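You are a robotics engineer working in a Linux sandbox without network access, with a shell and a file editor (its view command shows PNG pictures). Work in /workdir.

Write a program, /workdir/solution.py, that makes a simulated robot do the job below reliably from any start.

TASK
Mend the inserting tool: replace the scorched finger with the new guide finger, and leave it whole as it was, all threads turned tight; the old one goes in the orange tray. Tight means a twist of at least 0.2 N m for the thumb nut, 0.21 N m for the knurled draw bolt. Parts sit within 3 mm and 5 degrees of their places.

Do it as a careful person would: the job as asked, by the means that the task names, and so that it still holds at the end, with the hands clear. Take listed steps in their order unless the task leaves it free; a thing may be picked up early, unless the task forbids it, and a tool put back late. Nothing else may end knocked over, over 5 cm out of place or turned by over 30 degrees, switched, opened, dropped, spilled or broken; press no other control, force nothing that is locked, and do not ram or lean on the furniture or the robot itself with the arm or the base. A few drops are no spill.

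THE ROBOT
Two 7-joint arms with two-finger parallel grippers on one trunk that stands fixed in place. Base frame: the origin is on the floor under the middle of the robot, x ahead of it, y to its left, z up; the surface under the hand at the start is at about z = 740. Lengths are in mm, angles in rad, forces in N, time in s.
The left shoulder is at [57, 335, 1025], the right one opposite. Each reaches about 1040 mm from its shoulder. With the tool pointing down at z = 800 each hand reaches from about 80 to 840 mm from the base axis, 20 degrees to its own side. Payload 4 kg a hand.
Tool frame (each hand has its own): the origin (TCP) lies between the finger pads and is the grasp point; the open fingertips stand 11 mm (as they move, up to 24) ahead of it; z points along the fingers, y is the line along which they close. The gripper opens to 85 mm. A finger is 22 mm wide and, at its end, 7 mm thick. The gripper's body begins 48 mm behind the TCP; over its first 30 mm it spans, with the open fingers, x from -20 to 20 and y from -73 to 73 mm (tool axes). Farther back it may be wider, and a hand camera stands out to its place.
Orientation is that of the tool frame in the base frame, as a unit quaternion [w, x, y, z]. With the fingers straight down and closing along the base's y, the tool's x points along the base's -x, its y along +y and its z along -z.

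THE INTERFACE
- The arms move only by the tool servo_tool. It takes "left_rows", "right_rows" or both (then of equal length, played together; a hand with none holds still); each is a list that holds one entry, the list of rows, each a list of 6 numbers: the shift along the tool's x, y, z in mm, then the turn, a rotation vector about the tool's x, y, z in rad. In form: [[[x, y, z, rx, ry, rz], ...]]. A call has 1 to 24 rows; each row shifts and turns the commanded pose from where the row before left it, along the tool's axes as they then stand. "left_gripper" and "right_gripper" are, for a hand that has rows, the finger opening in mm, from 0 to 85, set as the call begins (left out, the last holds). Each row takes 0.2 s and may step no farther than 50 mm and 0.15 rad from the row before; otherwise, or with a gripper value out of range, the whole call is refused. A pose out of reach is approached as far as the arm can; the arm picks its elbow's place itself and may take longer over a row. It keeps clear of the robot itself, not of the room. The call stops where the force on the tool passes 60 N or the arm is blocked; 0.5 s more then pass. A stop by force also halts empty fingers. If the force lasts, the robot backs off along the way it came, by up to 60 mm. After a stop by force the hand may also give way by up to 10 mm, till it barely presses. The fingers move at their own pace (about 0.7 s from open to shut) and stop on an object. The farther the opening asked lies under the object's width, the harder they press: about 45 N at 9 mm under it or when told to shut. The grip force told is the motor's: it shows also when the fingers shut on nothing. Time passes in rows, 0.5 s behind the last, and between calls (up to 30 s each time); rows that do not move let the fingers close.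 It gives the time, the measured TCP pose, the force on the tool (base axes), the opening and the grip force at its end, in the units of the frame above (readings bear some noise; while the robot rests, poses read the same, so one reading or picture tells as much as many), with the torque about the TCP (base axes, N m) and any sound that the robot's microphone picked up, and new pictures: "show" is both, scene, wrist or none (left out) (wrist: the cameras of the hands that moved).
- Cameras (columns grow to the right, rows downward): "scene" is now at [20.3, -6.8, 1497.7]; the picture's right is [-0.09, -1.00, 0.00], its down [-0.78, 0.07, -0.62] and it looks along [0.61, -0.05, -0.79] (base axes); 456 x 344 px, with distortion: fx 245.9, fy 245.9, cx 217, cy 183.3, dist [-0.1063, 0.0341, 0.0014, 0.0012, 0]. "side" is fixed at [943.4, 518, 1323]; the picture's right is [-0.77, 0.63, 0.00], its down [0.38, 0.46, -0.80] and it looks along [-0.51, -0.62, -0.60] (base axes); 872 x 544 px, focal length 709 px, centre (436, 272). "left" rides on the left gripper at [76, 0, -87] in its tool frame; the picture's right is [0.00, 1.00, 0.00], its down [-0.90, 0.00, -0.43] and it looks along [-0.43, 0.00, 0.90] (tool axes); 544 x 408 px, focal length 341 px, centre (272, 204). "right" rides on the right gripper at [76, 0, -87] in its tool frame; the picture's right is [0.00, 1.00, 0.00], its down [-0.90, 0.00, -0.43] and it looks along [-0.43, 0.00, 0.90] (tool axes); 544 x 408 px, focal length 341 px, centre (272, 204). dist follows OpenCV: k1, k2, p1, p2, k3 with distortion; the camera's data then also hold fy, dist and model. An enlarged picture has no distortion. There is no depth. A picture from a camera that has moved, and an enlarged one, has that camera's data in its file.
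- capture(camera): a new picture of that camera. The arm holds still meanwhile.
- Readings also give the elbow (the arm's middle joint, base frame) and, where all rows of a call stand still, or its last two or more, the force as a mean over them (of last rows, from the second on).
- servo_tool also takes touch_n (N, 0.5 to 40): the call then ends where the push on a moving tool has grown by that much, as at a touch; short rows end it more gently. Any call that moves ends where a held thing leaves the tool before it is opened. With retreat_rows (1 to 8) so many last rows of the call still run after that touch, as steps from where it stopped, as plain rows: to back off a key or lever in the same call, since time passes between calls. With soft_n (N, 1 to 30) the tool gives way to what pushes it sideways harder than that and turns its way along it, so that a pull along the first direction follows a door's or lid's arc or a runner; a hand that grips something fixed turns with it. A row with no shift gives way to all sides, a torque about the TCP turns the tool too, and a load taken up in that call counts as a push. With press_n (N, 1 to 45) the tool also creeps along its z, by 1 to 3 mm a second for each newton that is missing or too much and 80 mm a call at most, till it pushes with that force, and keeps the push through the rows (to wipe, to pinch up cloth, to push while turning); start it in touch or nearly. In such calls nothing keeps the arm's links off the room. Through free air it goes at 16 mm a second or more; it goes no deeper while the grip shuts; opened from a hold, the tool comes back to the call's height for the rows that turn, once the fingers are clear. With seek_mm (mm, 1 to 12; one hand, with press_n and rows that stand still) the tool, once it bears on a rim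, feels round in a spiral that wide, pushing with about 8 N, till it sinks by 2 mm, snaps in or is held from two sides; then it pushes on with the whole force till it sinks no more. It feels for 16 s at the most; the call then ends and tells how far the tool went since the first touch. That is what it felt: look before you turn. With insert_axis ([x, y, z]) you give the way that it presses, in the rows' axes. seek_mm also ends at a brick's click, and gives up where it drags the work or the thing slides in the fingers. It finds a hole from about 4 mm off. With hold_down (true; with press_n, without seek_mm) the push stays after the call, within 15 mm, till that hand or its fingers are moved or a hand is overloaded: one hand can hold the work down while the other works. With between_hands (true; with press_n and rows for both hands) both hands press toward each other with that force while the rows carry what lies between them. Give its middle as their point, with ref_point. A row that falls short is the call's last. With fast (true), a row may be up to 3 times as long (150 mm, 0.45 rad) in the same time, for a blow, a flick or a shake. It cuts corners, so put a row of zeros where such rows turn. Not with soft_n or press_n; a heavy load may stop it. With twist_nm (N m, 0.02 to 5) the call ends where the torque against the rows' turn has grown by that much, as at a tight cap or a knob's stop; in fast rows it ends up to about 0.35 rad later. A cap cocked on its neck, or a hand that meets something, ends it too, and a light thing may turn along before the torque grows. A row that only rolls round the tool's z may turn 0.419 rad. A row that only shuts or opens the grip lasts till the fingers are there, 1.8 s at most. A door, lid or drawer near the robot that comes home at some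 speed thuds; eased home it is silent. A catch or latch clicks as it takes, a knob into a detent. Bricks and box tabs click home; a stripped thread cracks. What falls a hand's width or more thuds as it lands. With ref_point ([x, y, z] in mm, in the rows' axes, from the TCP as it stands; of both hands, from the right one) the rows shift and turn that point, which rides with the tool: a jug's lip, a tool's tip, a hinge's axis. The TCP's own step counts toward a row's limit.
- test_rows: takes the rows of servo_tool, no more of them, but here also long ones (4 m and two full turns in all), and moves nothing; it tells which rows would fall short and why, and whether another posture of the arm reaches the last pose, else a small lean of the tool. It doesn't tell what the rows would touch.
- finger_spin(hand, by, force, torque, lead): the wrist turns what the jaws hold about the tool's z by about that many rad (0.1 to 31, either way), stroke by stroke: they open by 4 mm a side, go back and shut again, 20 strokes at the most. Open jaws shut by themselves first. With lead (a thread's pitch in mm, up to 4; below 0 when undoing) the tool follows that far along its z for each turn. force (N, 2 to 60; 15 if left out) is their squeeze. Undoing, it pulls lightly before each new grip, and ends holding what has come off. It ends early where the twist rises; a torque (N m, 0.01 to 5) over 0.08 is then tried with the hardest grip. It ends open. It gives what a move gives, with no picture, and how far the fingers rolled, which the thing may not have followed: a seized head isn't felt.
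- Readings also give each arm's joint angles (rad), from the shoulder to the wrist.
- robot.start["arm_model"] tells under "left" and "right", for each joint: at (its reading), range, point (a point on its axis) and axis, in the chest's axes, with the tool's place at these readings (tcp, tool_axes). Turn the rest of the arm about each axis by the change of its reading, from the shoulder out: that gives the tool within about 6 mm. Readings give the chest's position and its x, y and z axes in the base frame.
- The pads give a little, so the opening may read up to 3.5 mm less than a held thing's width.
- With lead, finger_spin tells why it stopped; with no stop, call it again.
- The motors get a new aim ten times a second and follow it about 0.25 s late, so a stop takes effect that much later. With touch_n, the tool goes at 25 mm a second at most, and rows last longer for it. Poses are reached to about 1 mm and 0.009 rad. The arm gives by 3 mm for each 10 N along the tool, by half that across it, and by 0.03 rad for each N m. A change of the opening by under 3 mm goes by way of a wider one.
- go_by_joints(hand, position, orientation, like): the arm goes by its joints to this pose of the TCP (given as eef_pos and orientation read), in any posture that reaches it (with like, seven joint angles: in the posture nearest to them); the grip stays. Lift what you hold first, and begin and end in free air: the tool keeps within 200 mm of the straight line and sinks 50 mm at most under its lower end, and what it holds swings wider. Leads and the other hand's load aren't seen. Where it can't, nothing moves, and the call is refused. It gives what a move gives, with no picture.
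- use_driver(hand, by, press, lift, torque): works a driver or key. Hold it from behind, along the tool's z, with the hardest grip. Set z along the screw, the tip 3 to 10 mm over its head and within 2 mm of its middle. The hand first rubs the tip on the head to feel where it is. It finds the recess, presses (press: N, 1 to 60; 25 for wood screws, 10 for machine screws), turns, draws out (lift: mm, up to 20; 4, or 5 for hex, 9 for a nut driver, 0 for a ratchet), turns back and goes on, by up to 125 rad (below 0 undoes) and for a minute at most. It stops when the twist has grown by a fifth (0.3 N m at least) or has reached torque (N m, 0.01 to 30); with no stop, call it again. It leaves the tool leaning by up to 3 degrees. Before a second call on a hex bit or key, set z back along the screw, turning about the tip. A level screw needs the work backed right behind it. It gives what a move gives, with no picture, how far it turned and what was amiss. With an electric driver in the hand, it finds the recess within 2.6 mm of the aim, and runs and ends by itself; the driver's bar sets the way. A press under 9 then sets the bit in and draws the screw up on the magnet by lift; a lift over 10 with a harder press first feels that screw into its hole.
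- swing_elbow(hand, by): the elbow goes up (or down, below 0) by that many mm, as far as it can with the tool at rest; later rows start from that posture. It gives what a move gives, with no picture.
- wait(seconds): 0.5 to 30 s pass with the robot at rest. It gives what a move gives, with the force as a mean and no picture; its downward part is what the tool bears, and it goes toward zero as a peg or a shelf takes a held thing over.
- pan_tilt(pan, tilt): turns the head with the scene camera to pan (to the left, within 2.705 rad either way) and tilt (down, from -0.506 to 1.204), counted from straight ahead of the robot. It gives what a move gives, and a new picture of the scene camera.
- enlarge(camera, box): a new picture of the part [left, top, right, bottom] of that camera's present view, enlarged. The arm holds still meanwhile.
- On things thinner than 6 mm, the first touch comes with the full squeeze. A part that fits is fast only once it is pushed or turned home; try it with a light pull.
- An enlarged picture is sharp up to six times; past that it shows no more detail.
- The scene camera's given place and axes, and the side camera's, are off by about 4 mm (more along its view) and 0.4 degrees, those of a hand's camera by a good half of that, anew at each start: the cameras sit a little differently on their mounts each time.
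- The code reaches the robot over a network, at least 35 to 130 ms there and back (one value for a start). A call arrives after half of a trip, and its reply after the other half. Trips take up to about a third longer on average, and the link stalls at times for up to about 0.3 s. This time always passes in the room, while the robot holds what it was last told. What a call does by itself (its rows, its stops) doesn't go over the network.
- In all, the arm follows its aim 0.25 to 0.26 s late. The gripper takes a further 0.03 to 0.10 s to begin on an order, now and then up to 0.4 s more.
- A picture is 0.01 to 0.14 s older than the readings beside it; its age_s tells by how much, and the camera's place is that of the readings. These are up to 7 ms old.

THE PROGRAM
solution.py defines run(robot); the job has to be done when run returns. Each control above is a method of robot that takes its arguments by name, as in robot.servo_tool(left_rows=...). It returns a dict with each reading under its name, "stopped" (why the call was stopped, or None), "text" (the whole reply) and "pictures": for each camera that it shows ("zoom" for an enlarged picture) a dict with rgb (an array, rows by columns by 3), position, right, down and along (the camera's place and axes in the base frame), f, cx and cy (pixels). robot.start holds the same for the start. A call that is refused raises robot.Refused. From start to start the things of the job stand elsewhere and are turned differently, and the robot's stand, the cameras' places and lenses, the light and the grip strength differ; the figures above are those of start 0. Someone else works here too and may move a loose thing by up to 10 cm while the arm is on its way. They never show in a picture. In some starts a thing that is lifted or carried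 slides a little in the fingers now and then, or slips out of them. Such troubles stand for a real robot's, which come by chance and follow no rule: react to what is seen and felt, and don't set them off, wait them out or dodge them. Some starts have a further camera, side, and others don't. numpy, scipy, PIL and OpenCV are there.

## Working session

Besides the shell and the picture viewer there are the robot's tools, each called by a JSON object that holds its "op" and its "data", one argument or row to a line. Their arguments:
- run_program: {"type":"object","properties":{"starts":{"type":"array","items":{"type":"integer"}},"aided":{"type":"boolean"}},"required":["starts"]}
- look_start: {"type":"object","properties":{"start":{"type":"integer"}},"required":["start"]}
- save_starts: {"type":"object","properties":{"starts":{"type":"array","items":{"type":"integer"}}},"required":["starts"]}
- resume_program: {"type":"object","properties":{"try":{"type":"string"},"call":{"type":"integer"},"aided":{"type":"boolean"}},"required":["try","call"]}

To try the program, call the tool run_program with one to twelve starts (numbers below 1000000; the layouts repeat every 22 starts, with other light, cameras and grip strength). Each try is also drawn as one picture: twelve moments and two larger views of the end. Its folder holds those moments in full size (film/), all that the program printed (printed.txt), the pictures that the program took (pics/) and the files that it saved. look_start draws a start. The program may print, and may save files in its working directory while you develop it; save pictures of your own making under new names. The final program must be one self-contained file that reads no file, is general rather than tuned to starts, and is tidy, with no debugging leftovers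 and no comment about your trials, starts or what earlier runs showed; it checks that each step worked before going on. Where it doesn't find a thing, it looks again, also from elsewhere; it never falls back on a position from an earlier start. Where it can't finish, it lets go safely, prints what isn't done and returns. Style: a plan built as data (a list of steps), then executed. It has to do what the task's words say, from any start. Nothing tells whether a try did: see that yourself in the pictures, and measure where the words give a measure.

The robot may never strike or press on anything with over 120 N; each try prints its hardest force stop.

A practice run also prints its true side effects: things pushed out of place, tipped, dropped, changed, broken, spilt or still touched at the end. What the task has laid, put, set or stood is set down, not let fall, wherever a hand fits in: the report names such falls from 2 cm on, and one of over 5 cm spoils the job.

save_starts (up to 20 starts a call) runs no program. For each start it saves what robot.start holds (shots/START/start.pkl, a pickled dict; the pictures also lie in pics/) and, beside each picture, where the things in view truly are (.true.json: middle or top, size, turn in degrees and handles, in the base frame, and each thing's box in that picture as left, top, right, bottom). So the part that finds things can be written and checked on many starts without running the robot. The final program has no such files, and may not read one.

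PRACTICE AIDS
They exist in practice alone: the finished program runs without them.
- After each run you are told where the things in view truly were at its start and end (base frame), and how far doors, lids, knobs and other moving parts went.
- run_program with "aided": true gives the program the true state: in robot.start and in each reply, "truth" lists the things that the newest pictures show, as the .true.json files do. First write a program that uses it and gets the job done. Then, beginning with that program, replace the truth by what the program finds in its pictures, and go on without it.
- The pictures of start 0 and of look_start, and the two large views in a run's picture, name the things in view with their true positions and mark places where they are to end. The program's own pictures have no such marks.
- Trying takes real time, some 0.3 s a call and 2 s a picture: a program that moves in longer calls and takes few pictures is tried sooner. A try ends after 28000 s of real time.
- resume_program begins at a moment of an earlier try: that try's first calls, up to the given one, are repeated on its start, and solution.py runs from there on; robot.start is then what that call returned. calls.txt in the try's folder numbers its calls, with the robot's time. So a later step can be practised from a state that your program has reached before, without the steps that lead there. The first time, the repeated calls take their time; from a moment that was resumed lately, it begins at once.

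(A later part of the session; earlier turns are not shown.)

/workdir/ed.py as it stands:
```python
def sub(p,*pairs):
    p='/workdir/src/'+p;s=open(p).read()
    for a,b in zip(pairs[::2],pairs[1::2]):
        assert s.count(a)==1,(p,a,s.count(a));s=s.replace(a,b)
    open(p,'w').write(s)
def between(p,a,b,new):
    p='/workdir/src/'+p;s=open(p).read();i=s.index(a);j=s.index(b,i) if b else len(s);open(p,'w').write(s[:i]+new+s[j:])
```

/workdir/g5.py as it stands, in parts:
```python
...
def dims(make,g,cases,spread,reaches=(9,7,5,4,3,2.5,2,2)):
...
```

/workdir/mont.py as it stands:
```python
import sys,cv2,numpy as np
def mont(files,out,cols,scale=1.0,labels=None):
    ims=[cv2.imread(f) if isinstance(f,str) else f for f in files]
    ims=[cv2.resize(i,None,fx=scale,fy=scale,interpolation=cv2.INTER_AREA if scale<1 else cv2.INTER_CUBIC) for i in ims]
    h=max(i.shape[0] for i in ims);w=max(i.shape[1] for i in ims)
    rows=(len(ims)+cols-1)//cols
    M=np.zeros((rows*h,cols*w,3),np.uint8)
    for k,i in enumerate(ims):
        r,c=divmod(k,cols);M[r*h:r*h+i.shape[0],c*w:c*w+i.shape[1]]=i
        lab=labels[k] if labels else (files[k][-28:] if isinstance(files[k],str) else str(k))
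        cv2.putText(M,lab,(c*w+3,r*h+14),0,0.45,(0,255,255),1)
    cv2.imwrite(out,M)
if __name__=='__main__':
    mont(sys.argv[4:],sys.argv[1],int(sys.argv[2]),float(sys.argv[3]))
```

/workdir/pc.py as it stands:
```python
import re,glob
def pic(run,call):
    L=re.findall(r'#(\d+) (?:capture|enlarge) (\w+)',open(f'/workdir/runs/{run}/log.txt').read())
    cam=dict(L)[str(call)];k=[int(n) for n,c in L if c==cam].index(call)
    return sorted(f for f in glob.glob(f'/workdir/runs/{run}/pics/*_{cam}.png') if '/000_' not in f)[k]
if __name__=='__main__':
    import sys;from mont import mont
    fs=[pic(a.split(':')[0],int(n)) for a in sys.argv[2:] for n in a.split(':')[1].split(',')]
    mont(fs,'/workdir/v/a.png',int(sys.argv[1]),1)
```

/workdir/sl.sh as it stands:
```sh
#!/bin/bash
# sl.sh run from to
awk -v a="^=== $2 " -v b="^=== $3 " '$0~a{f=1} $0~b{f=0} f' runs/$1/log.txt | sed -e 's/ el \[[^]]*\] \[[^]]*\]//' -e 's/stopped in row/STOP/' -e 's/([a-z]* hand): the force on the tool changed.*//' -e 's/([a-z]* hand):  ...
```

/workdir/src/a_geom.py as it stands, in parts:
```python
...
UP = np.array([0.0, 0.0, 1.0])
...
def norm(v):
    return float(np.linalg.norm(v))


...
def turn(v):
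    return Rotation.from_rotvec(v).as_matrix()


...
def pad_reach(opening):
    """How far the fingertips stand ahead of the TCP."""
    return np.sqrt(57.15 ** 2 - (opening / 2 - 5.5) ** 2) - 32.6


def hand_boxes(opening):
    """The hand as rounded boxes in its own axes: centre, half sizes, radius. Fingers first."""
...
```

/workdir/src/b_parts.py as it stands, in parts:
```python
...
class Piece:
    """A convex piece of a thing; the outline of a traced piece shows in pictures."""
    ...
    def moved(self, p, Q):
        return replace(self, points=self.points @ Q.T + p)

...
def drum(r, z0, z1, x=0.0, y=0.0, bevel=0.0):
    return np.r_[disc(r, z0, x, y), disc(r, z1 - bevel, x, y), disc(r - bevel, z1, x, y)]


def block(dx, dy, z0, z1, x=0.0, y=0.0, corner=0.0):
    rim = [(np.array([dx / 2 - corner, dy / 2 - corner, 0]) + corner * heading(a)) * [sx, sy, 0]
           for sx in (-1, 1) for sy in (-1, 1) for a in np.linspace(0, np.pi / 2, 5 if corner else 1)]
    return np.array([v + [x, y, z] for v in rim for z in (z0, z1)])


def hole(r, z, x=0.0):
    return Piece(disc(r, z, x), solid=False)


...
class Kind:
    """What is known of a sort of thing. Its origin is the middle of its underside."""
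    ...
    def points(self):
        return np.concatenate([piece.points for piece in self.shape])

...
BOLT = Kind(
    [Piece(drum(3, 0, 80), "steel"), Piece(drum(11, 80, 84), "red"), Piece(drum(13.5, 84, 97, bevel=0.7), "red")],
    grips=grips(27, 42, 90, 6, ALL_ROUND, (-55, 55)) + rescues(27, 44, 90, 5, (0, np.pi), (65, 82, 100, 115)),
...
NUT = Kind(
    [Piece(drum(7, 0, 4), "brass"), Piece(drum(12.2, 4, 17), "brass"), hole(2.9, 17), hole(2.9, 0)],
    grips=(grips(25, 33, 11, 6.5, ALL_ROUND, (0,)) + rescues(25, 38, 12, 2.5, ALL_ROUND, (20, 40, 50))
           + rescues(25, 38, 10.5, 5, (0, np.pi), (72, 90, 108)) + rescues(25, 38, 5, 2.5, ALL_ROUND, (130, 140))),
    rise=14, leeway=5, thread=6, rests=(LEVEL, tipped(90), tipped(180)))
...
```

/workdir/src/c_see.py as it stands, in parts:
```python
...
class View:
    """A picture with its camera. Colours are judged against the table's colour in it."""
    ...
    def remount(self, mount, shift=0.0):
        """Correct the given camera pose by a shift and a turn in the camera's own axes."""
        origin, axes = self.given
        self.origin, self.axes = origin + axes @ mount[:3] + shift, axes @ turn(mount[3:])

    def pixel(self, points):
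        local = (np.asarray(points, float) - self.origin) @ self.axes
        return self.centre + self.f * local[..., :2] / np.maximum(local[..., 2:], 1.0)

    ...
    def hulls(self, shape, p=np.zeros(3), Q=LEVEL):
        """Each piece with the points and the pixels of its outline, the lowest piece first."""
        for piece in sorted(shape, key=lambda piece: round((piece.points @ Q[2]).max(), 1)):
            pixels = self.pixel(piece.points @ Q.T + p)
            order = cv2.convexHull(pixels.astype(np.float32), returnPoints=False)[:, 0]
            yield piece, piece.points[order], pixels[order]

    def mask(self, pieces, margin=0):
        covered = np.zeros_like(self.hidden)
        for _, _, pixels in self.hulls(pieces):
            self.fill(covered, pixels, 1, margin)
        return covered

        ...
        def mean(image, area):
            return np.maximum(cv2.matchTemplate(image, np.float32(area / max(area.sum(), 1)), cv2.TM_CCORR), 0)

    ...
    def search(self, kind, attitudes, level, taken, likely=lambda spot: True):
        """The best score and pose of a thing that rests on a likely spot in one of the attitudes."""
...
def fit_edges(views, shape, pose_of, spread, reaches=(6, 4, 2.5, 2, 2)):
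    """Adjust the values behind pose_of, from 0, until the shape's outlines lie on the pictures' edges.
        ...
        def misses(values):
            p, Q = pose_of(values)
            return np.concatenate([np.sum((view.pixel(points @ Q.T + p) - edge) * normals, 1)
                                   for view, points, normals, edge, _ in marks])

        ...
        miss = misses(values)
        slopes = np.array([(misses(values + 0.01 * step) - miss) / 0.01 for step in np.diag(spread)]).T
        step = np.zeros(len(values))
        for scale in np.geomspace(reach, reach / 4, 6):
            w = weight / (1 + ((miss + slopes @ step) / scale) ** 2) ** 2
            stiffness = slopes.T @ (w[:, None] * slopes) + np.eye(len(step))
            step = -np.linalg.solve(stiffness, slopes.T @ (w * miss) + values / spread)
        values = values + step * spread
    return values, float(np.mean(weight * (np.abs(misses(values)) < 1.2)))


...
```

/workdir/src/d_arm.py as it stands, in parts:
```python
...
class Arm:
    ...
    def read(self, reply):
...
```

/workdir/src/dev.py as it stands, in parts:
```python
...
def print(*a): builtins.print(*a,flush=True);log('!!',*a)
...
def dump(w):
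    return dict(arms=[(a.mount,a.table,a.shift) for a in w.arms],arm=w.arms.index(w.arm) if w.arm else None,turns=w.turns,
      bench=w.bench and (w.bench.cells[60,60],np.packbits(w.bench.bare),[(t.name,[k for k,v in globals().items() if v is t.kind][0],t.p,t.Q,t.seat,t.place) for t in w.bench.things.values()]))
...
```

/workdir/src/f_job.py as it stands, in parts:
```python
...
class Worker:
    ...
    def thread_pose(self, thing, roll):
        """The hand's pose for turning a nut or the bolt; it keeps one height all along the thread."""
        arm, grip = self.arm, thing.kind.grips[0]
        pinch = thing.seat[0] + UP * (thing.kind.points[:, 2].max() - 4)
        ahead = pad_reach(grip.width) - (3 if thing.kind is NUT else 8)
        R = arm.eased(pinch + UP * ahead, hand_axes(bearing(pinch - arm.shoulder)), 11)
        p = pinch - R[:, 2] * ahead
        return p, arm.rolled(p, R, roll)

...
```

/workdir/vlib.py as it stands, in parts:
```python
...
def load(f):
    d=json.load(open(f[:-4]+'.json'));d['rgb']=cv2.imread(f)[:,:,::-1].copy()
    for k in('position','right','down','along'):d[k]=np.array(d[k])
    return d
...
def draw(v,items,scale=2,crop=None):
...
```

```bash
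cd /workdir && cat > ld.py <<'EOF'
import sys,re,pickle
from vlib import *
from pc import pic
def loads(run):
    log=open(f'runs/{run}/log.txt').read()
    for n,name,kind,side,hp,R,op,p,Q,mount,table,shift in pickle.load(open(f'runs/{run}/loads.pkl','rb')):
        m=re.search(rf'#{n} capture \w+ None\n((?:!!.*\n)*)> load (.*)',log)
        if not m:continue
        v=View(load(pic(run,n)),table);v.remount(mount,shift)
        boxes=hand_boxes(op)[:8]+[0,0,0,1,1,1,0];boxes[:,3:6]+=.7*boxes[:,6:]
        v.hidden=v.mask([Piece(block(2*dx,2*dy,z-dz,z+dz,x,y)).moved(hp,R) for x,y,z,dx,dy,dz,_ in boxes],margin=2)
        yield dict(n=n,name=name,kind=globals()[kind],hp=hp,R=R,op=op,p=p,Q=Q,v=v,alarm=m.group(1).strip(),truth=m.group(2),run=run)
if __name__=='__main__':
    ims=[]
    for run in sys.argv[2:]:
        for L in loads(run):
            if re.search(sys.argv[1],L['name']):
                print(L['n'],L['alarm'][-32:],L['truth'][:140]);ims.append(draw(L['v'],[(L['kind'].shape,L['p'],L['Q'])],2,380))
    mont(ims[:20],'v/a.png',5,1)
EOF
python3 ld.py . 033_start52
```

```text
65  has slid by 6 mm in the fingers draw bolt TRUE-belief [0.9 2.1 2.3] at [467.0, 152.0, 782.0] yaw -145.0 (belief -117) tilt 82 (belief 80)
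67  draw bolt TRUE-belief [-0.8  0.8  1.8] at [465.0, 193.0, 784.0] yaw -143.0 (belief -120) tilt 85 (belief 82)
79  guide cap TRUE-belief [-0.1  0.2  1.5] at [445.0, -27.0, 785.0] yaw -90.0 (belief 90) tilt 0 (belief 0)
93  stripper TRUE-belief [-0.1  0.8  2. ] at [465.0, 73.0, 812.0] yaw -44.0 (belief 135) tilt 0 (belief 0)
151  has slid by 4 mm in the fingers first nut TRUE-belief [-2.   1.8  4.1] at [465.0, -127.0, 784.0] yaw 78.0 (belief 45) tilt 1 (belief 4)
153  first nut TRUE-belief [0.3 4.  3.7] at [466.0, -123.0, 786.0] yaw 33.0 (belief 1) tilt 5 (belief 0)
215  has slid by 4 mm in the fingers second nut TRUE-belief [0.9 1.6 3.8] at [604.0, 173.0, 783.0] yaw 77.0 (belief 45) tilt 1 (belief 4)
217  second nut TRUE-belief [-0.1  2.9  3. ] at [606.0, 176.0, 785.0] yaw 77.0 (belief 45) tilt 5 (belief 0)
276  clamp ring TRUE-belief [-0.5  1.1  1.2] at [685.0, 254.0, 780.0] yaw -42.0 (belief 139) tilt 1 (belief 0)
292  scorched finger TRUE-belief [-1.5  1.6  1.3] at [556.0, -169.0, 904.0] yaw 130.0 (belief 130) tilt 10 (belief 10)
294  scorched finger TRUE-belief [-0.9  1.3  2.2] at [576.0, -193.0, 804.0] yaw 157.0 (belief 157) tilt 52 (belief 52)
309  new finger TRUE-belief [ 0.9 -0.1  1.9] at [590.0, 10.0, 887.0] yaw 150.0 (belief 150) tilt 0 (belief 0)
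328  clamp ring TRUE-belief [-1.7  0.1  1.5] at [605.0, 0.0, 871.0] yaw -89.0 (belief 91) tilt 0 (belief 0)
344  second nut TRUE-belief [-1.4  2.3  1.6] at [604.0, 64.0, 838.0] yaw -147.0 (belief -178) tilt 1 (belief 0)
413  first nut TRUE-belief [-0.9  2.6  2. ] at [605.0, -60.0, 839.0] yaw -167.0 (belief 162) tilt 1 (belief 0)
491  stripper TRUE-belief [-1.4  0.   2.8] at [604.0, 0.0, 902.0] yaw -90.0 (belief 90) tilt 0 (belief 0)
507  guide cap TRUE-belief [-1. -0.  1.] at [604.0, 0.0, 893.0] yaw -90.0 (belief 90) tilt 0 (belief 0)
572  has slid by 5 mm in the fingers draw bolt TRUE-belief [-0.6 -1.4  0.4] at [607.0, 1.0, 930.0] yaw -176.0 (belief -119) tilt 2 (belief 3)
574  draw bolt TRUE-belief [-1.2  3.  -1.6] at [524.0, 156.0, 781.0] yaw -54.0 (belief 30) tilt 79 (belief 82)
594  draw bolt TRUE-belief [0.  1.8 0.3] at [605.0, 2.0, 929.0] yaw -176.0 (belief -120) tilt 1 (belief 0)
```

View /workdir/v/a.png

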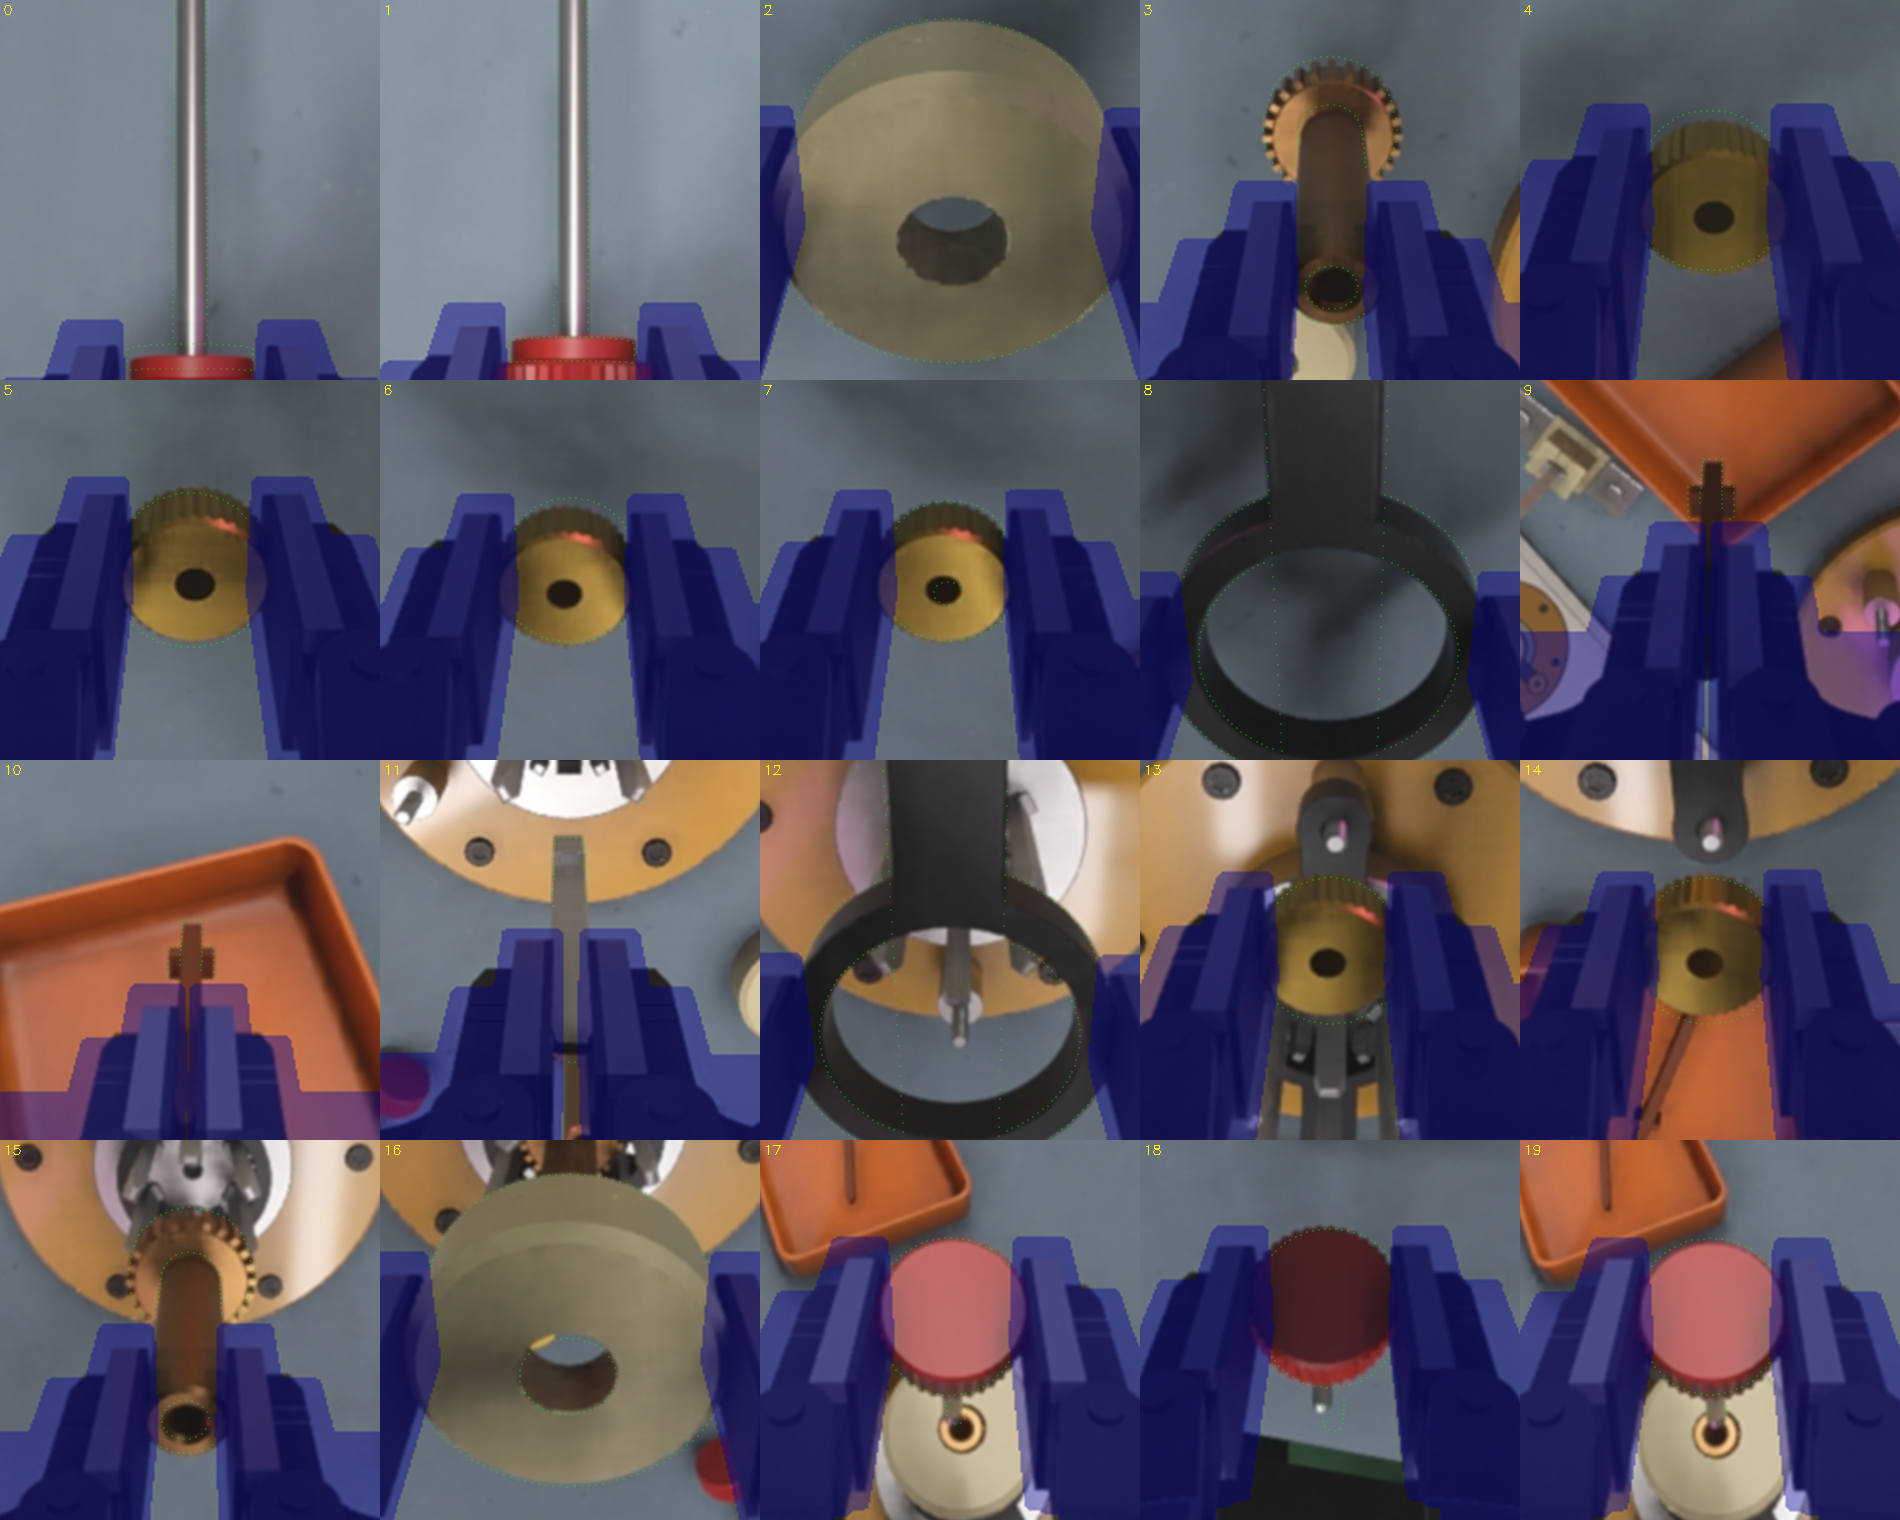

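```bash
cd /workdir && cat > /tmp/r4.py <<'EOF'
from ed import *
sub('c_see.py','round((piece.points @ Q[2]).max(), 1)):','round((piece.points @ Q[2].round()).max(), 1)):',
'(np.abs(misses(values)) < 1.2)))','(np.abs(misses(values)) < 0.6 * reaches[-1])))')
EOF
python3 /tmp/r4.py; cat > ld2.py <<'EOF'
from ld import *
from multiprocessing import Pool
def fits(L,p0,Q0,reaches,spread):
    R,kind=L['R'],L['kind'];pads=L['hp']+R[:,2]*(pad_reach(L['op'])-6);o=[]
    for drop,pivot in itertools.product((0,5,10),(0,-.25,.25,-.5,.5)):
        def pose_of(values):
            t=turn(R[:,1]*(pivot+values[3]));return pads+t@(p0-pads)+R@values[:3]-drop*UP,t@Q0
        values,s=fit_edges([L['v']],kind.shape,pose_of,spread,reaches);p,Q=pose_of(values)
        d=lambda a,A:np.linalg.norm(kind.points@(Q-A).T+p-a,axis=1).max()
        o.append((s,d(p0,Q0),d(L['p'],L['Q'])))
    return np.array(o)
PERT=[(0,0),(4,0),(8,0),(5,.25),(8,-.5),(8,.5)]
def job(a):
    run,reaches,spread=a;out=[]
    for L in loads(run):
        if out and out[-1][1]==L['name'] and out[-1][2]:
            out.append((run,L['name'],'',None));continue
        R=L['R'];pads=L['hp']+R[:,2]*(pad_reach(L['op'])-6);r=[]
        for drop,piv in PERT:
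            t=turn(-R[:,1]*piv);r.append(fits(L,pads+t@(L['p']+drop*UP-pads),t@L['Q'],reaches,spread))
        out.append((run,L['name'],L['alarm'],np.array(r),L['n']))
    return [o for o in out if o[3] is not None]
if __name__=='__main__':
    runs=sorted(d[5:] for d in glob.glob('runs/033*'))
    with Pool(2) as P:res=sum(P.map(job,[(r,(12,8,5,4),[1.5,.7,1.5,.05]) for r in runs]),[])
    pickle.dump(res,open('/tmp/ld2.pkl','wb'))
EOF
time OMP_NUM_THREADS=1 python3 ld2.py; cat > ld3.py <<'EOF'
import pickle,numpy as np,collections
res=pickle.load(open('/tmp/ld2.pkl','rb'))
for pen,margin in((.02,.1),(.015,.15),(.01,.2)):
    print('pen',pen,margin);T=collections.defaultdict(list)
    for run,name,al,r,n in res:
        row=[]
        for f in r:
            sc=f[:,0]-pen*np.minimum(f[:,1],10)-margin*(np.arange(len(f))>0);k=np.argmax(sc);row.append((f[k,0]>.4 and f[k,1]>4,f[k,2],f[0,0],f[k,1]))
        T[name.split()[-1] if 'finger' not in name else name].append(row)
    for k,v in T.items():
        v=np.array(v,float);print(f'{k:16}{len(v):3} alarms',v[:,:,0].sum(0).astype(int),'err',[round(float(np.median(v[v[:,i,0]>0,i,1])),1) if v[:,i,0].any() else 0 for i in range(6)],'nominal support',np.percentile(v[:,0,2],[0,50]).round(2),'max shift',v[:,0,3].max().round(1))
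EOF
python3 ld3.py
```

```text
pen 0.02 0.1
bolt              9 alarms [4 8 9 8 7 9] err [5.2, 5.0, 5.5, 4.3, 22.8, 3.8] nominal support [0.55 0.87] max shift 7.5
cap               6 alarms [0 6 6 6 6 6] err [0, 1.0, 1.0, 1.1, 1.0, 1.1] nominal support [0.89 0.93] max shift 1.5
stripper          6 alarms [0 0 5 6 6 6] err [0, 0, 5.1, 2.4, 2.3, 2.3] nominal support [0.73 0.79] max shift 2.6
nut              24 alarms [16 24 24 24 24 17] err [4.4, 3.6, 5.0, 4.5, 4.2, 14.3] nominal support [0.8  0.87] max shift 5.8
ring             10 alarms [ 1 10 10 10 10 10] err [5.5, 1.6, 1.5, 2.0, 1.5, 1.5] nominal support [0.47 0.71] max shift 5.5
scorched finger   6 alarms [0 1 2 4 6 6] err [0, 0.6, 4.5, 2.8, 3.3, 3.6] nominal support [0.64 0.75] max shift 3.5
new finger        7 alarms [0 0 3 4 6 7] err [0, 0, 9.1, 5.7, 3.8, 4.0] nominal support [0.59 0.84] max shift 2.5
pen 0.015 0.15
bolt              9 alarms [4 8 9 8 7 9] err [5.2, 5.0, 5.5, 4.3, 22.8, 3.8] nominal support [0.55 0.87] max shift 7.0
cap               6 alarms [0 6 6 6 6 6] err [0, 1.0, 1.0, 1.1, 1.0, 1.1] nominal support [0.89 0.93] max shift 1.5
stripper          6 alarms [0 0 5 6 6 6] err [0, 0, 5.1, 2.4, 2.3, 2.3] nominal support [0.73 0.79] max shift 2.6
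nut              24 alarms [16 24 24 24 24 15] err [4.4, 3.5, 5.0, 3.7, 4.2, 13.4] nominal support [0.8  0.87] max shift 5.1
ring             10 alarms [ 1  9  9  9 10 10] err [5.5, 1.8, 1.6, 1.9, 1.5, 1.5] nominal support [0.47 0.71] max shift 5.5
scorched finger   6 alarms [0 1 1 4 6 6] err [0, 0.6, 8.3, 2.8, 3.3, 3.6] nominal support [0.64 0.75] max shift 3.5
new finger        7 alarms [0 0 3 4 5 7] err [0, 0, 9.1, 5.7, 3.6, 4.0] nominal support [0.59 0.84] max shift 2.5
pen 0.01 0.2
bolt              9 alarms [4 8 9 8 7 8] err [5.2, 5.0, 5.5, 4.3, 22.8, 3.0] nominal support [0.55 0.87] max shift 7.0
cap               6 alarms [0 6 6 6 6 6] err [0, 1.0, 1.0, 1.1, 1.0, 1.1] nominal support [0.89 0.93] max shift 1.5
stripper          6 alarms [0 0 4 6 6 6] err [0, 0, 5.2, 2.4, 2.3, 2.3] nominal support [0.73 0.79] max shift 2.6
nut              24 alarms [16 24 24 24 24 15] err [4.4, 3.5, 4.7, 3.6, 4.2, 13.3] nominal support [0.8  0.87] max shift 5.1
ring             10 alarms [ 1  8  9  8 10  9] err [5.5, 1.8, 1.6, 1.8, 1.5, 1.5] nominal support [0.47 0.71] max shift 5.5
scorched finger   6 alarms [0 1 1 4 6 6] err [0, 0.6, 8.3, 2.8, 3.3, 3.6] nominal support [0.64 0.75] max shift 3.5
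new finger        7 alarms [0 0 3 4 5 7] err [0, 0, 9.1, 5.7, 3.6, 4.0] nominal support [0.59 0.84] max shift 2.5
real	0m14.692s
user	0m27.564s
sys	0m0.142s
```

```bash
cd /workdir && cat > ld4.py <<'EOF'
from ld import *
from g5 import dims
runs=sorted(d[5:] for d in glob.glob('runs/033*'))
LL=[]
for r in runs:
    prev=None
    for L in loads(r):
        if not(prev and prev['name']==L['name'] and prev['alarm'] and L['n']-prev['n']<8):LL.append(L)
        prev=L
N=[L for L in LL if 'nut' in L['name']];B=[L for L in LL if 'bolt' in L['name']]
def make(g):
    r,z0,z1,h=g;return Kind([Piece(drum(7,0,4)),Piece(drum(r,z0,z1)),hole(h,z1)])
c=[[L['v'],L['p'],L['Q'],(2,2,.01)] for L in N]
print(dims(make,[12.2,4,17,2.9],c,1,(12,9,7,5,4,3,3,3)),np.mean([L['R'].T@(x[1]-L['p']) for L,x in zip(N,c)],0))
def big(L):
    v=L['v'];v.hidden=v.hidden*0;return draw(v,[(L['kind'].shape,L['p'],L['Q'])],4,480)
side=[L for L in B if (L['R'][:,0]@L['Q'][:,2])<0];print(len(side),len(B))
ims=[big(L) for L in N[:4]]
for L in side[:4]:
    v=L['v'];v.hidden=v.hidden*0;ims.append(cv2.getRectSubPix(draw(v,[(L['kind'].shape,L['p'],L['Q'])],3),(480,480),tuple(map(float,3*v.pixel(L['p']+L['Q'][:,2]*84)))));print(L['run'],L['truth'][:100])
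mont(ims,'v/a.png',4,0.9)
EOF
python3 ld4.py
```

```text
[12.09  6.04 17.17  3.21] [-0.07 -0.43  0.  ]
3 9
033_start52 draw bolt TRUE-belief [0.9 2.1 2.3] at [467.0, 152.0, 782.0] yaw -145.0 (belief -117) tilt 82 (belie
033_start59 draw bolt TRUE-belief [0.1 1.8 1.8] at [325.0, -6.0, 780.0] yaw 159.0 (belief -77) tilt 81 (belief 8
033_start61 draw bolt TRUE-belief [-0.2 -0.1  1.6] at [504.0, 349.0, 786.0] yaw -148.0 (belief -12) tilt 83 (bel
```

View /workdir/v/a.png

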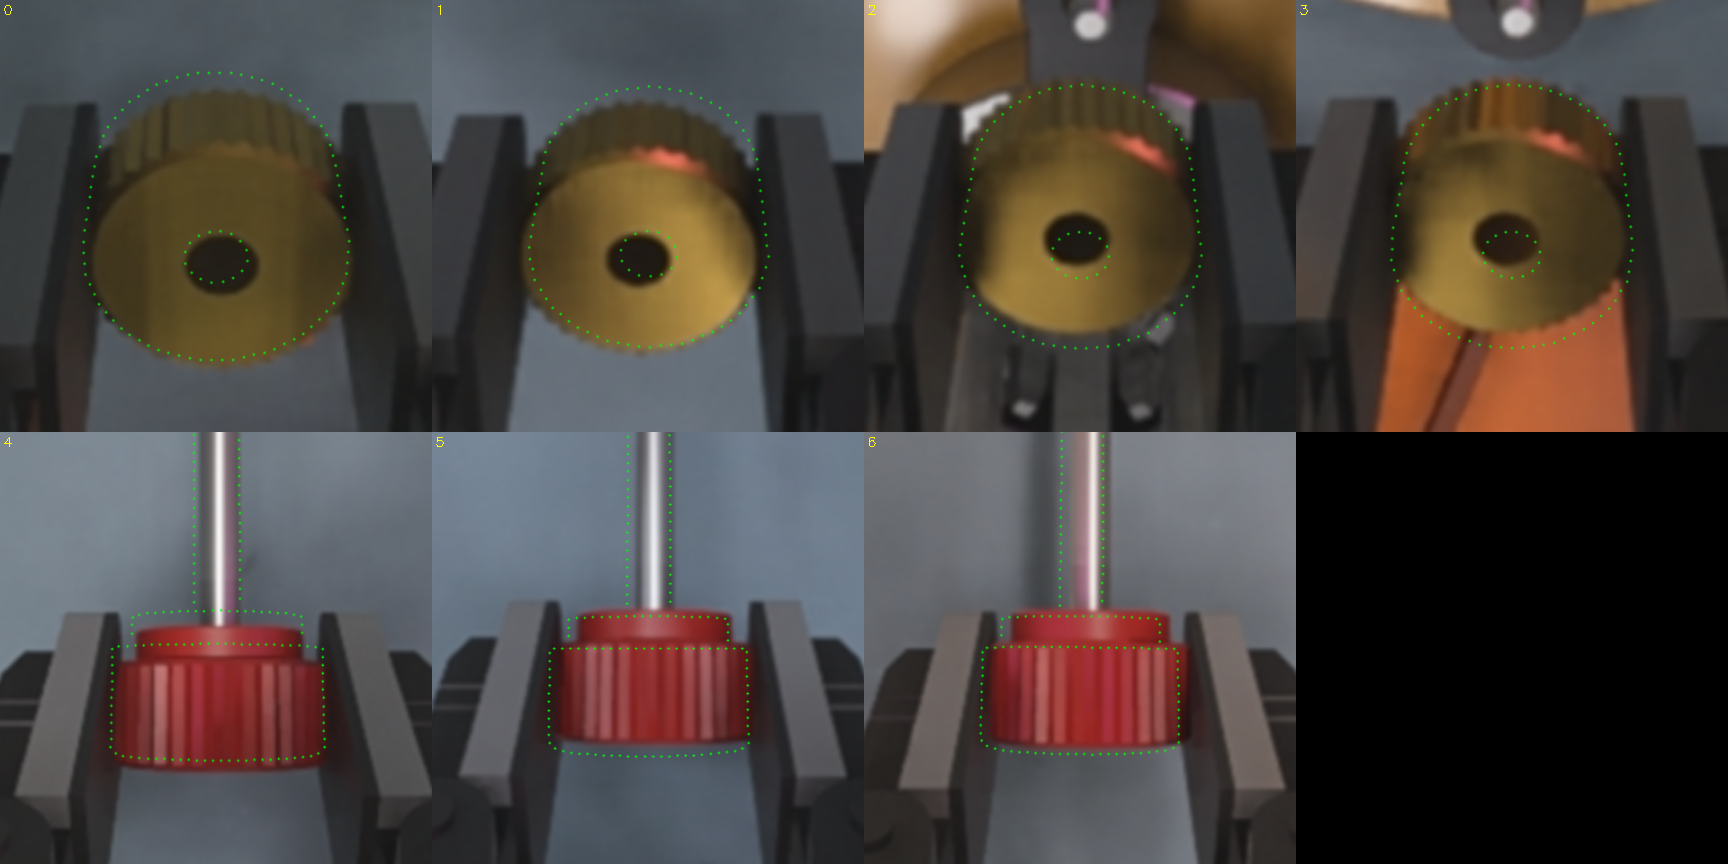

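```bash
cd /workdir && cat > /tmp/r5.py <<'EOF'
from ed import *
sub('b_parts.py','[Piece(drum(7, 0, 4), "brass"), Piece(drum(12.2, 4, 17), "brass"), hole(2.9, 17), hole(2.9, 0)]','[Piece(drum(7, 0, 6), "brass"), Piece(drum(12.1, 6, 17), "brass"), hole(3.2, 17), hole(3.2, 0)]',
'[Piece(drum(3, 0, 80), "steel"), Piece(drum(11, 80, 84), "red"), Piece(drum(13.5, 84, 97, bevel=0.7), "red")]','[Piece(drum(2.8, 0, 80), "steel"), Piece(drum(10.5, 80, 84), "red"), Piece(drum(13.5, 84, 96), "red")]')
sub('f_job.py','(3 if thing.kind is NUT else 8)','(3 if thing.kind is NUT else 7)')
EOF
python3 /tmp/r5.py; OMP_NUM_THREADS=1 python3 ld2.py; sed -i 's/f\[k,1\]>4,/f[k,1]>5,/; s/in((.02,.1),(.015,.15),(.01,.2))/in((.01,.05),(.01,.12))/' ld3.py; python3 ld3.py; python3 - <<'EOF'
import pickle,numpy as np
np.set_printoptions(precision=2,suppress=True,linewidth=200)
for run,name,al,r,n in pickle.load(open('/tmp/ld2.pkl','rb')):
    if 'bolt' in name or 'ring' in name:print(run,n,name,r[0,0,:2],r[0][np.argmax(r[0,:,0])][:2],'nominal support when perturbed',r[1:,0,0])
EOF
python3 pc.py 3 033_start52:$(grep -B3 -A0 'draw bolt is not as' runs/033_start52/log.txt | grep capture | sed 's/.*#\([0-9]*\).*/\1/' | tr '\n' ',' | sed 's/,$//'); grep -A12 -B3 'draw bolt is not as' runs/033_start52/log.txt | grep '^[>!]' | cut -c1-200; grep -A12 -B3 'nut is not as' runs/033_start61/log.txt | grep '^[>!]' | cut -c1-200
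```

```text
pen 0.01 0.05
bolt              9 alarms [5 5 8 9 7 9] err [5.2, 5.8, 8.1, 5.0, 6.8, 5.0] nominal support [0.67 0.85] max shift 5.5
cap               6 alarms [0 0 6 6 6 6] err [0, 0, 1.0, 1.1, 1.0, 1.1] nominal support [0.89 0.93] max shift 1.8
stripper          6 alarms [0 0 5 6 6 6] err [0, 0, 2.4, 2.4, 2.3, 2.3] nominal support [0.73 0.79] max shift 2.6
nut              24 alarms [ 0  0 24 24 24 19] err [0, 0, 1.4, 1.3, 1.3, 1.3] nominal support [0.87 0.95] max shift 2.8
ring             10 alarms [ 1  8 10 10 10 10] err [5.5, 1.9, 1.5, 1.8, 1.5, 1.5] nominal support [0.47 0.71] max shift 5.5
scorched finger   6 alarms [0 2 6 5 6 6] err [0, 2.6, 2.8, 1.9, 3.3, 3.6] nominal support [0.64 0.75] max shift 4.9
new finger        7 alarms [1 2 2 6 7 7] err [8.6, 3.9, 3.1, 5.9, 3.6, 4.0] nominal support [0.59 0.84] max shift 8.6
pen 0.01 0.12
bolt              9 alarms [5 5 8 9 6 9] err [5.2, 5.8, 5.8, 5.0, 21.4, 5.0] nominal support [0.67 0.85] max shift 5.5
cap               6 alarms [0 0 6 6 6 6] err [0, 0, 1.0, 1.1, 1.0, 1.1] nominal support [0.89 0.93] max shift 1.5
stripper          6 alarms [0 0 3 6 6 6] err [0, 0, 2.1, 2.4, 2.3, 2.3] nominal support [0.73 0.79] max shift 2.6
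nut              24 alarms [ 0  0 24 24 24 16] err [0, 0, 1.4, 1.3, 1.3, 1.3] nominal support [0.87 0.95] max shift 2.4
ring             10 alarms [ 1  8 10 10 10 10] err [5.5, 1.9, 1.8, 2.0, 1.5, 1.5] nominal support [0.47 0.71] max shift 5.5
scorched finger   6 alarms [0 0 4 4 6 6] err [0, 0, 2.9, 2.8, 3.3, 3.6] nominal support [0.64 0.75] max shift 4.9
new finger        7 alarms [0 0 0 5 7 7] err [0, 0, 0, 6.0, 3.6, 4.0] nominal support [0.59 0.84] max shift 2.5
033_start52 65 draw bolt [0.91 4.27] [0.92 3.58] nominal support when perturbed [0.59 0.59 0.49 0.53 0.39]
033_start52 276 clamp ring [0.68 1.08] [0.69 1.2 ] nominal support when perturbed [0.68 0.44 0.45 0.19 0.43]
033_start52 328 clamp ring [0.71 1.2 ] [0.72 1.66] nominal support when perturbed [0.72 0.48 0.48 0.22 0.49]
033_start52 572 draw bolt [0.8  5.53] [ 0.87 26.15] nominal support when perturbed [0.84 0.83 0.63 0.83 0.5 ]
033_start52 594 draw bolt [0.85 5.37] [0.91 6.42] nominal support when perturbed [0.9  0.88 0.64 0.87 0.45]
033_start59 61 draw bolt [0.67 5.16] [ 0.73 44.51] nominal support when perturbed [0.59 0.56 0.49 0.34 0.53]
033_start59 219 clamp ring [0.47 5.46] [0.47 6.08] nominal support when perturbed [0.32 0.32 0.34 0.15 0.26]
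033_start59 292 clamp ring [0.76 1.22] [0.76 1.18] nominal support when perturbed [0.65 0.55 0.53 0.24 0.47]
033_start59 296 clamp ring [0.5  1.73] [0.51 1.53] nominal support when perturbed [0.41 0.41 0.42 0.16 0.29]
033_start61 60 draw bolt [0.68 5.09] [0.68 5.09] nominal support when perturbed [0.7  0.69 0.59 0.47 0.57]
033_start61 218 clamp ring [0.73 2.65] [0.74 2.91] nominal support when perturbed [0.73 0.49 0.47 0.2  0.48]
033_start61 273 clamp ring [0.74 2.03] [0.75 2.11] nominal support when perturbed [0.5  0.31 0.47 0.28 0.42]
033_start61 276 clamp ring [0.52 2.14] [0.52 2.14] nominal support when perturbed [0.37 0.26 0.33 0.2  0.28]
033_start65 62 draw bolt [0.88 2.25] [0.96 3.52] nominal support when perturbed [0.89 0.15 0.58 0.16 0.53]
033_start65 214 clamp ring [0.71 1.4 ] [0.72 2.03] nominal support when perturbed [0.71 0.43 0.43 0.21 0.28]
033_start65 299 clamp ring [0.71 1.58] [0.73 2.19] nominal support when perturbed [0.49 0.37 0.5  0.26 0.4 ]
033_start65 514 draw bolt [0.92 5.14] [0.92 5.39] nominal support when perturbed [0.89 0.92 0.61 0.94 0.31]
033_start65 530 draw bolt [0.86 1.71] [0.96 2.04] nominal support when perturbed [0.94 0.93 0.68 0.83 0.28]
033_start65 533 draw bolt [0.85 2.  ] [0.85 2.  ] nominal support when perturbed [0.87 0.81 0.49 0.88 0.37]
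> sighting 0.33 [437.6 233.3 741.2] tilt 83 (match 0.67)
!! the draw bolt is not as it was left; looking for it
> sighting 0.37 [437.1 232.6 741.2] tilt 83 (match 0.66)
> study draw bolt [464.4 193.  747.5] tilt 83
> from_two_sides 0.28 [439.4 234.2 735.2] tilt 83 
> sighting 0.35 [443.4 237.4 741.2] tilt 82 (match 0.62)
> sighting 0.34 [486.3 126.8 741.2] tilt 82 (match 0.73)
!! the draw bolt is not as it was left; looking for it
> sighting 0.39 [482.4 132.4 741.2] tilt 82 (match 0.71)
> study draw bolt [524.7 155.3 747.5] tilt 82
> from_two_sides 0.40 [484.9 128.3 741.2] tilt 83 
> located draw bolt table [484.9 128.3 741.2] TRUE-belief [-2.1  2.   1.5] at [524.0, 155.0, 749.0] yaw -56.0 (belief 31) tilt 83 (belief 83) 8s
> choose draw bolt table->tool left exact True gripyaw 0 tilt 55 off [-14.7   0.  100.3] to [605.9  -0.2 772.6] yaw -120 tilt 0 posture [99.   1.4 -0.8] [48.7  1.5  2. ] 0.0s
> sighting 0.34 [ 525.9 -170.7  739.4] tilt 0 (match 0.52)
!! the first nut is not as it was left; looking for it
> sighting 0.85 [ 526.4 -170.9  739.4] tilt 0 (match 0.92)
> study first nut [ 526.4 -170.9  747.9] tilt 0
> from_two_sides 0.56 [ 526.1 -170.8  739.4] tilt 0 
> located first nut table [ 526.1 -170.8  739.4] TRUE-belief [0.9 0.8 0.1] at [527.0, -170.0, 748.0] yaw -176.0 (belief 0) tilt 0 (belief 0) 9s
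> choose first nut table->tool left exact True gripyaw 285 tilt 0 off [ 0.   0.  28.6] to [454.2  87.4 795.5] yaw -56 tilt 0 posture [49.3  1.2  0.3] [260.    0.8   1.3] 0.2s
```

```bash
cd /workdir && ./sl.sh 033_start52 10 11 190 | cut -c1-190 | sed -n 8,70p
```

```text
  #225 [515.3] l rows=7 touch=5: [603.5   0.4 798.4] lean [-0.2  0. ] y-90 F [-0.6  0.   0.1] T 0.01 op 74.1 0 j7 1.3
  #226 [516.3] l rows=2: [604.8   0.7 798.4] lean [-0.2  0. ] y-90 F [-0.3  0.5  0.1] T 0.0 op 74.1 0 j7 1.3
  #227 [518.1] l rows=1 gripp=0.0: [604.7   0.6 798.6] lean [ 0. -0.] y-90 F [-0.1  0.1  0.2] T -0.02 op 58.8 48 j7 1.3
  #228 [521.5] l rows=14 touch=8: [604.4   2.  867. ] lean [-0.2  0. ] y-90 F [ 0.2  0.2 -1.7] T -0.02 op 58.8 49 j7 1.2
> taken clamp ring TRUE-belief [-1.6  0.8  1.4] at [604.0, 2.0, 852.0] yaw -90.0 (belief 90) tilt 0 (belief 0)
> choose clamp ring hand->table left exact False gripyaw 180 tilt 0 off [-0.3 -0.  21.6] to [685.6 253.1 738.2] yaw 120 tilt 0 posture [79.6  1.3  0.8] [103.    1.1   0.7] 0.1s
  #229 [524.5] l rows=16: [658.4 173.6 859.2] lean [0.1 0.1] y-69 F [0.9 2.6 0. ] T -0.01 op 0.1 38 j7 1.2 STOP 10 (left hand): the held thing left the tool; the commanded pose is now the me
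!! the clamp ring slipped out of the hand; trying again
  #230 capture side None
> recover clamp ring lost TRUE-belief [-17.6 -91.8 -84.8] at [642.0, 81.0, 758.0] yaw -77.0 (belief 111) tilt 12 (belief 0)
  #231 [526.0] l rows=1 gripp=74.0: [657.7 170.5 859.4] lean [-0.  -0.3] y-70 F [ 0.3 -0.1  0.1] T 0.04 op 73.9 0 j7 1.2
  #232 [527.2] l rows=3: [657.6 171.3 894.5] lean [-0.  -0.3] y-70 F [-1.2 -0.4 -0.1] T -0.02 op 73.9 0 j7 1.2
  #233 [528.9] l rows=4 gripp=85.0: [650.  215.3 914.3] lean [  3.4 -18.2] y-80 F [-0.2 -0.2 -0.2] T 0.0 op 85.4 0 j7 1.7
  #234 capture left None
> sighting 0.21 [641.9  74.2 738.2] tilt 0 (match 0.65)
  #235 [530.9] l rows=4 gripp=85.0: [ 665.6  214.2 1013.8] lean [ -3.4 -18.3] y-100 F [ 0.5  0.4 -0.6] T -0.02 op 85.4 0 j7 1.8
  #236 capture left None
> sighting 0.39 [642.3  76.6 738.2] tilt 0 (match 0.79)
> study clamp ring [642.3  76.6 744.2] tilt 0
  #237 [533.5] l rows=5 gripp=85.0: [640.1  72.8 940.9] lean [-0.1 -0.1] y-100 F [0.  0.1 0. ] T -0.04 op 85.4 0 j7 1.5
  #238 capture left None
  #239 [538.4] l rows=20 gripp=85.0: [644.2  79.7 941.1] lean [ 0.1 -0.2] y40 F [-0.5 -0.2  0.1] T -0.01 op 85.4 0 j7 -0.8
  #240 capture left None
> from_two_sides 0.39 [642.2  79.4 750.6] tilt 12 
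> located clamp ring flange [642.2  79.4 750.6] TRUE-belief [-0.8  0.4  1.6] at [642.0, 81.0, 758.0] yaw -77.0 (belief 103) tilt 12 (belief 12) 10s
> choose clamp ring flange->table left exact True gripyaw 180 tilt 0 off [ 0.   0.  22.3] to [705.6 233.1 738.2] yaw 103 tilt 0 posture [90.2  1.1  1. ] [80.9  1.1  1. ] 0.4s
> choose clamp ring flange->table left exact True gripyaw 180 tilt 0 off [ 0.   0.  22.3] to [705.6 233.1 738.2] yaw 103 tilt 0 posture [90.2  1.1  1. ] [80.9  1.1  1. ] 0.3s
  #241 capture side None
> take clamp ring flange TRUE-belief [-0.8  0.4  1.6] at [642.0, 81.0, 758.0] yaw -77.0 (belief 103) tilt 12 (belief 12)
  #242 [543.6] l rows=17 gripp=74.0: [643.1  83.8 807.4] lean [ -6.  -10.7] y-77 F [ 1.1 -0.3 -0.1] T 0.0 op 74.0 0 j7 1.3
  #243 [544.6] l rows=2: [643.5  84.8 807.9] lean [ -6.  -10.7] y-77 F [-0.2 -1.1  0.9] T -0.01 op 74.0 0 j7 1.3
  #244 [545.9] l rows=7 touch=5: [643.3  85.  804.4] lean [ -6.1 -10.8] y-77 F [0.6 0.2 1.1] T -0.02 op 74.4 0 j7 1.3 STOP 3 
  #245 [546.8] l rows=1 gripp=74.0: [643.3  85.  804.5] lean [ -6.  -10.7] y-77 F [0.2 0.5 0.7] T -0.03 op 74.4 1 j7 1.3
  #246 [548.0] l rows=3: [643.3  85.  838.5] lean [ -5.7 -10.8] y-77 F [ 0.  -0.2 -1.1] T 0.02 op 74.0 0 j7 1.3
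!! the fingers did not find the clamp ring; trying again
  #247 [549.7] l rows=5 gripp=85.0: [648.  123.7 914.7] lean [ -2.8 -18.4] y-100 F [-0.7 -0.6  0.8] T 0.01 op 85.3 0 j7 1.8
  #248 capture left None
> sighting 0.33 [642.4  79.3 738.2] tilt 0 (match 0.82)
> study clamp ring [642.4  79.3 744.2] tilt 0
  #249 [551.9] l rows=4 gripp=85.0: [639.8  75.9 940.5] lean [-0.  -0.2] y-100 F [-0.2  0.3 -0.8] T 0.0 op 85.3 0 j7 1.5
  #250 capture left None
  #251 [556.8] l rows=20 gripp=85.0: [644.1  82.4 941.3] lean [ 0.1 -0.2] y40 F [0.7 0.1 0.5] T 0.02 op 85.3 0 j7 -0.8
  #252 capture left None
> from_two_sides 0.39 [642.   79.6 750.8] tilt 12 
> located clamp ring flange [642.   79.6 750.8] TRUE-belief [-0.6  0.3  1.4] at [642.0, 81.0, 758.0] yaw -77.0 (belief 103) tilt 12 (belief 12) 7s
> choose clamp ring flange->table left exact False gripyaw 180 tilt 28 off [ 8.6 -0.  23.6] to [705.6 233.1 738.2] yaw 103 tilt 0 posture [160.    0.7   1.6] [121.8   0.8   1.6] 0.6s
> choose clamp ring flange->table left exact False gripyaw 180 tilt 28 off [ 8.6 -0.  23.6] to [705.6 233.1 738.2] yaw 103 tilt 0 posture [160.    0.7   1.6] [121.8   0.8   1.6] 0.6s
  #253 capture side None
> take clamp ring flange TRUE-belief [-0.6  0.3  1.4] at [642.0, 81.0, 758.0] yaw -77.0 (belief 103) tilt 12 (belief 12)
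  #254 [562.6] l rows=17 gripp=80.0: [639.9  93.1 808.3] lean [  1.8 -35.5] y-73 F [ 0.1 -0.4  0.6] T -0.01 op 80.2 0 j7 1.9
  #255 [563.6] l rows=2: [641.1  93.8 807.7] lean [  2.  -35.4] y-73 F [-0.2 -0.1  0.3] T -0.01 op 80.2 0 j7 1.9
  #256 [566.1] l rows=7 touch=5: [640.8  94.2 775.8] lean [  1.8 -35.5] y-73 F [-0.4  0.   2.1] T -0.03 op 80.1 0 j7 1.9 STOP 7 
  #257 [567.1] l rows=2: [640.9  94.  775.6] lean [  1.4 -35.1] y-73 F [-0.5  2.9  2.4] T -0.1 op 80.1 1 j7 1.9
  #258 [568.2] l rows=2: [640.9  94.  775.5] lean [  1.4 -35.1] y-73 F [-0.4  4.7  3. ] T -0.13 op 80.1 2 j7 1.9
  #259 [570.0] l rows=1 gripp=0.0: [641.1  92.4 774.6] lean [  1.5 -35. ] y-73 F [-1.8  3.4  5.9] T -0.04 op 9.4 49 j7 1.9
  #260 [571.4] l rows=1 gripp=80.0: [641.1  93.8 773.6] lean [  1.5 -34.9] y-73 F [1.  1.7 0.2] T -0.09 op 80.6 0 j7 1.9
  #261 [572.6] l rows=3: [640.4  92.5 808.5] lean [  1.5 -35. ] y-73 F [ 0.4 -0.9  0.4] T -0.05 op 80.6 0 j7 1.8
!! the fingers did not find the clamp ring; trying again
  #262 [575.0] l rows=8 gripp=85.0: [662.8 118.2 914.3] lean [ -9.3 -16.2] y-120 F [-0.2 -1.3 -0.1] T 0.04 op 85.3 0 j7 2.0
  #263 capture left None
> sighting 0.41 [669.6  90.8 738.2] tilt 0 (match 0.88)
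> study clamp ring [669.6  90.8 744.2] tilt 0
  #264 [577.6] l rows=5 gripp=85.0: [668.2  86.4 941.2] lean [-0.2 -0.1] y-100 F [ 0.  -0.3 -0.5] T -0.01 op 85.3 0 j7 1.5
```

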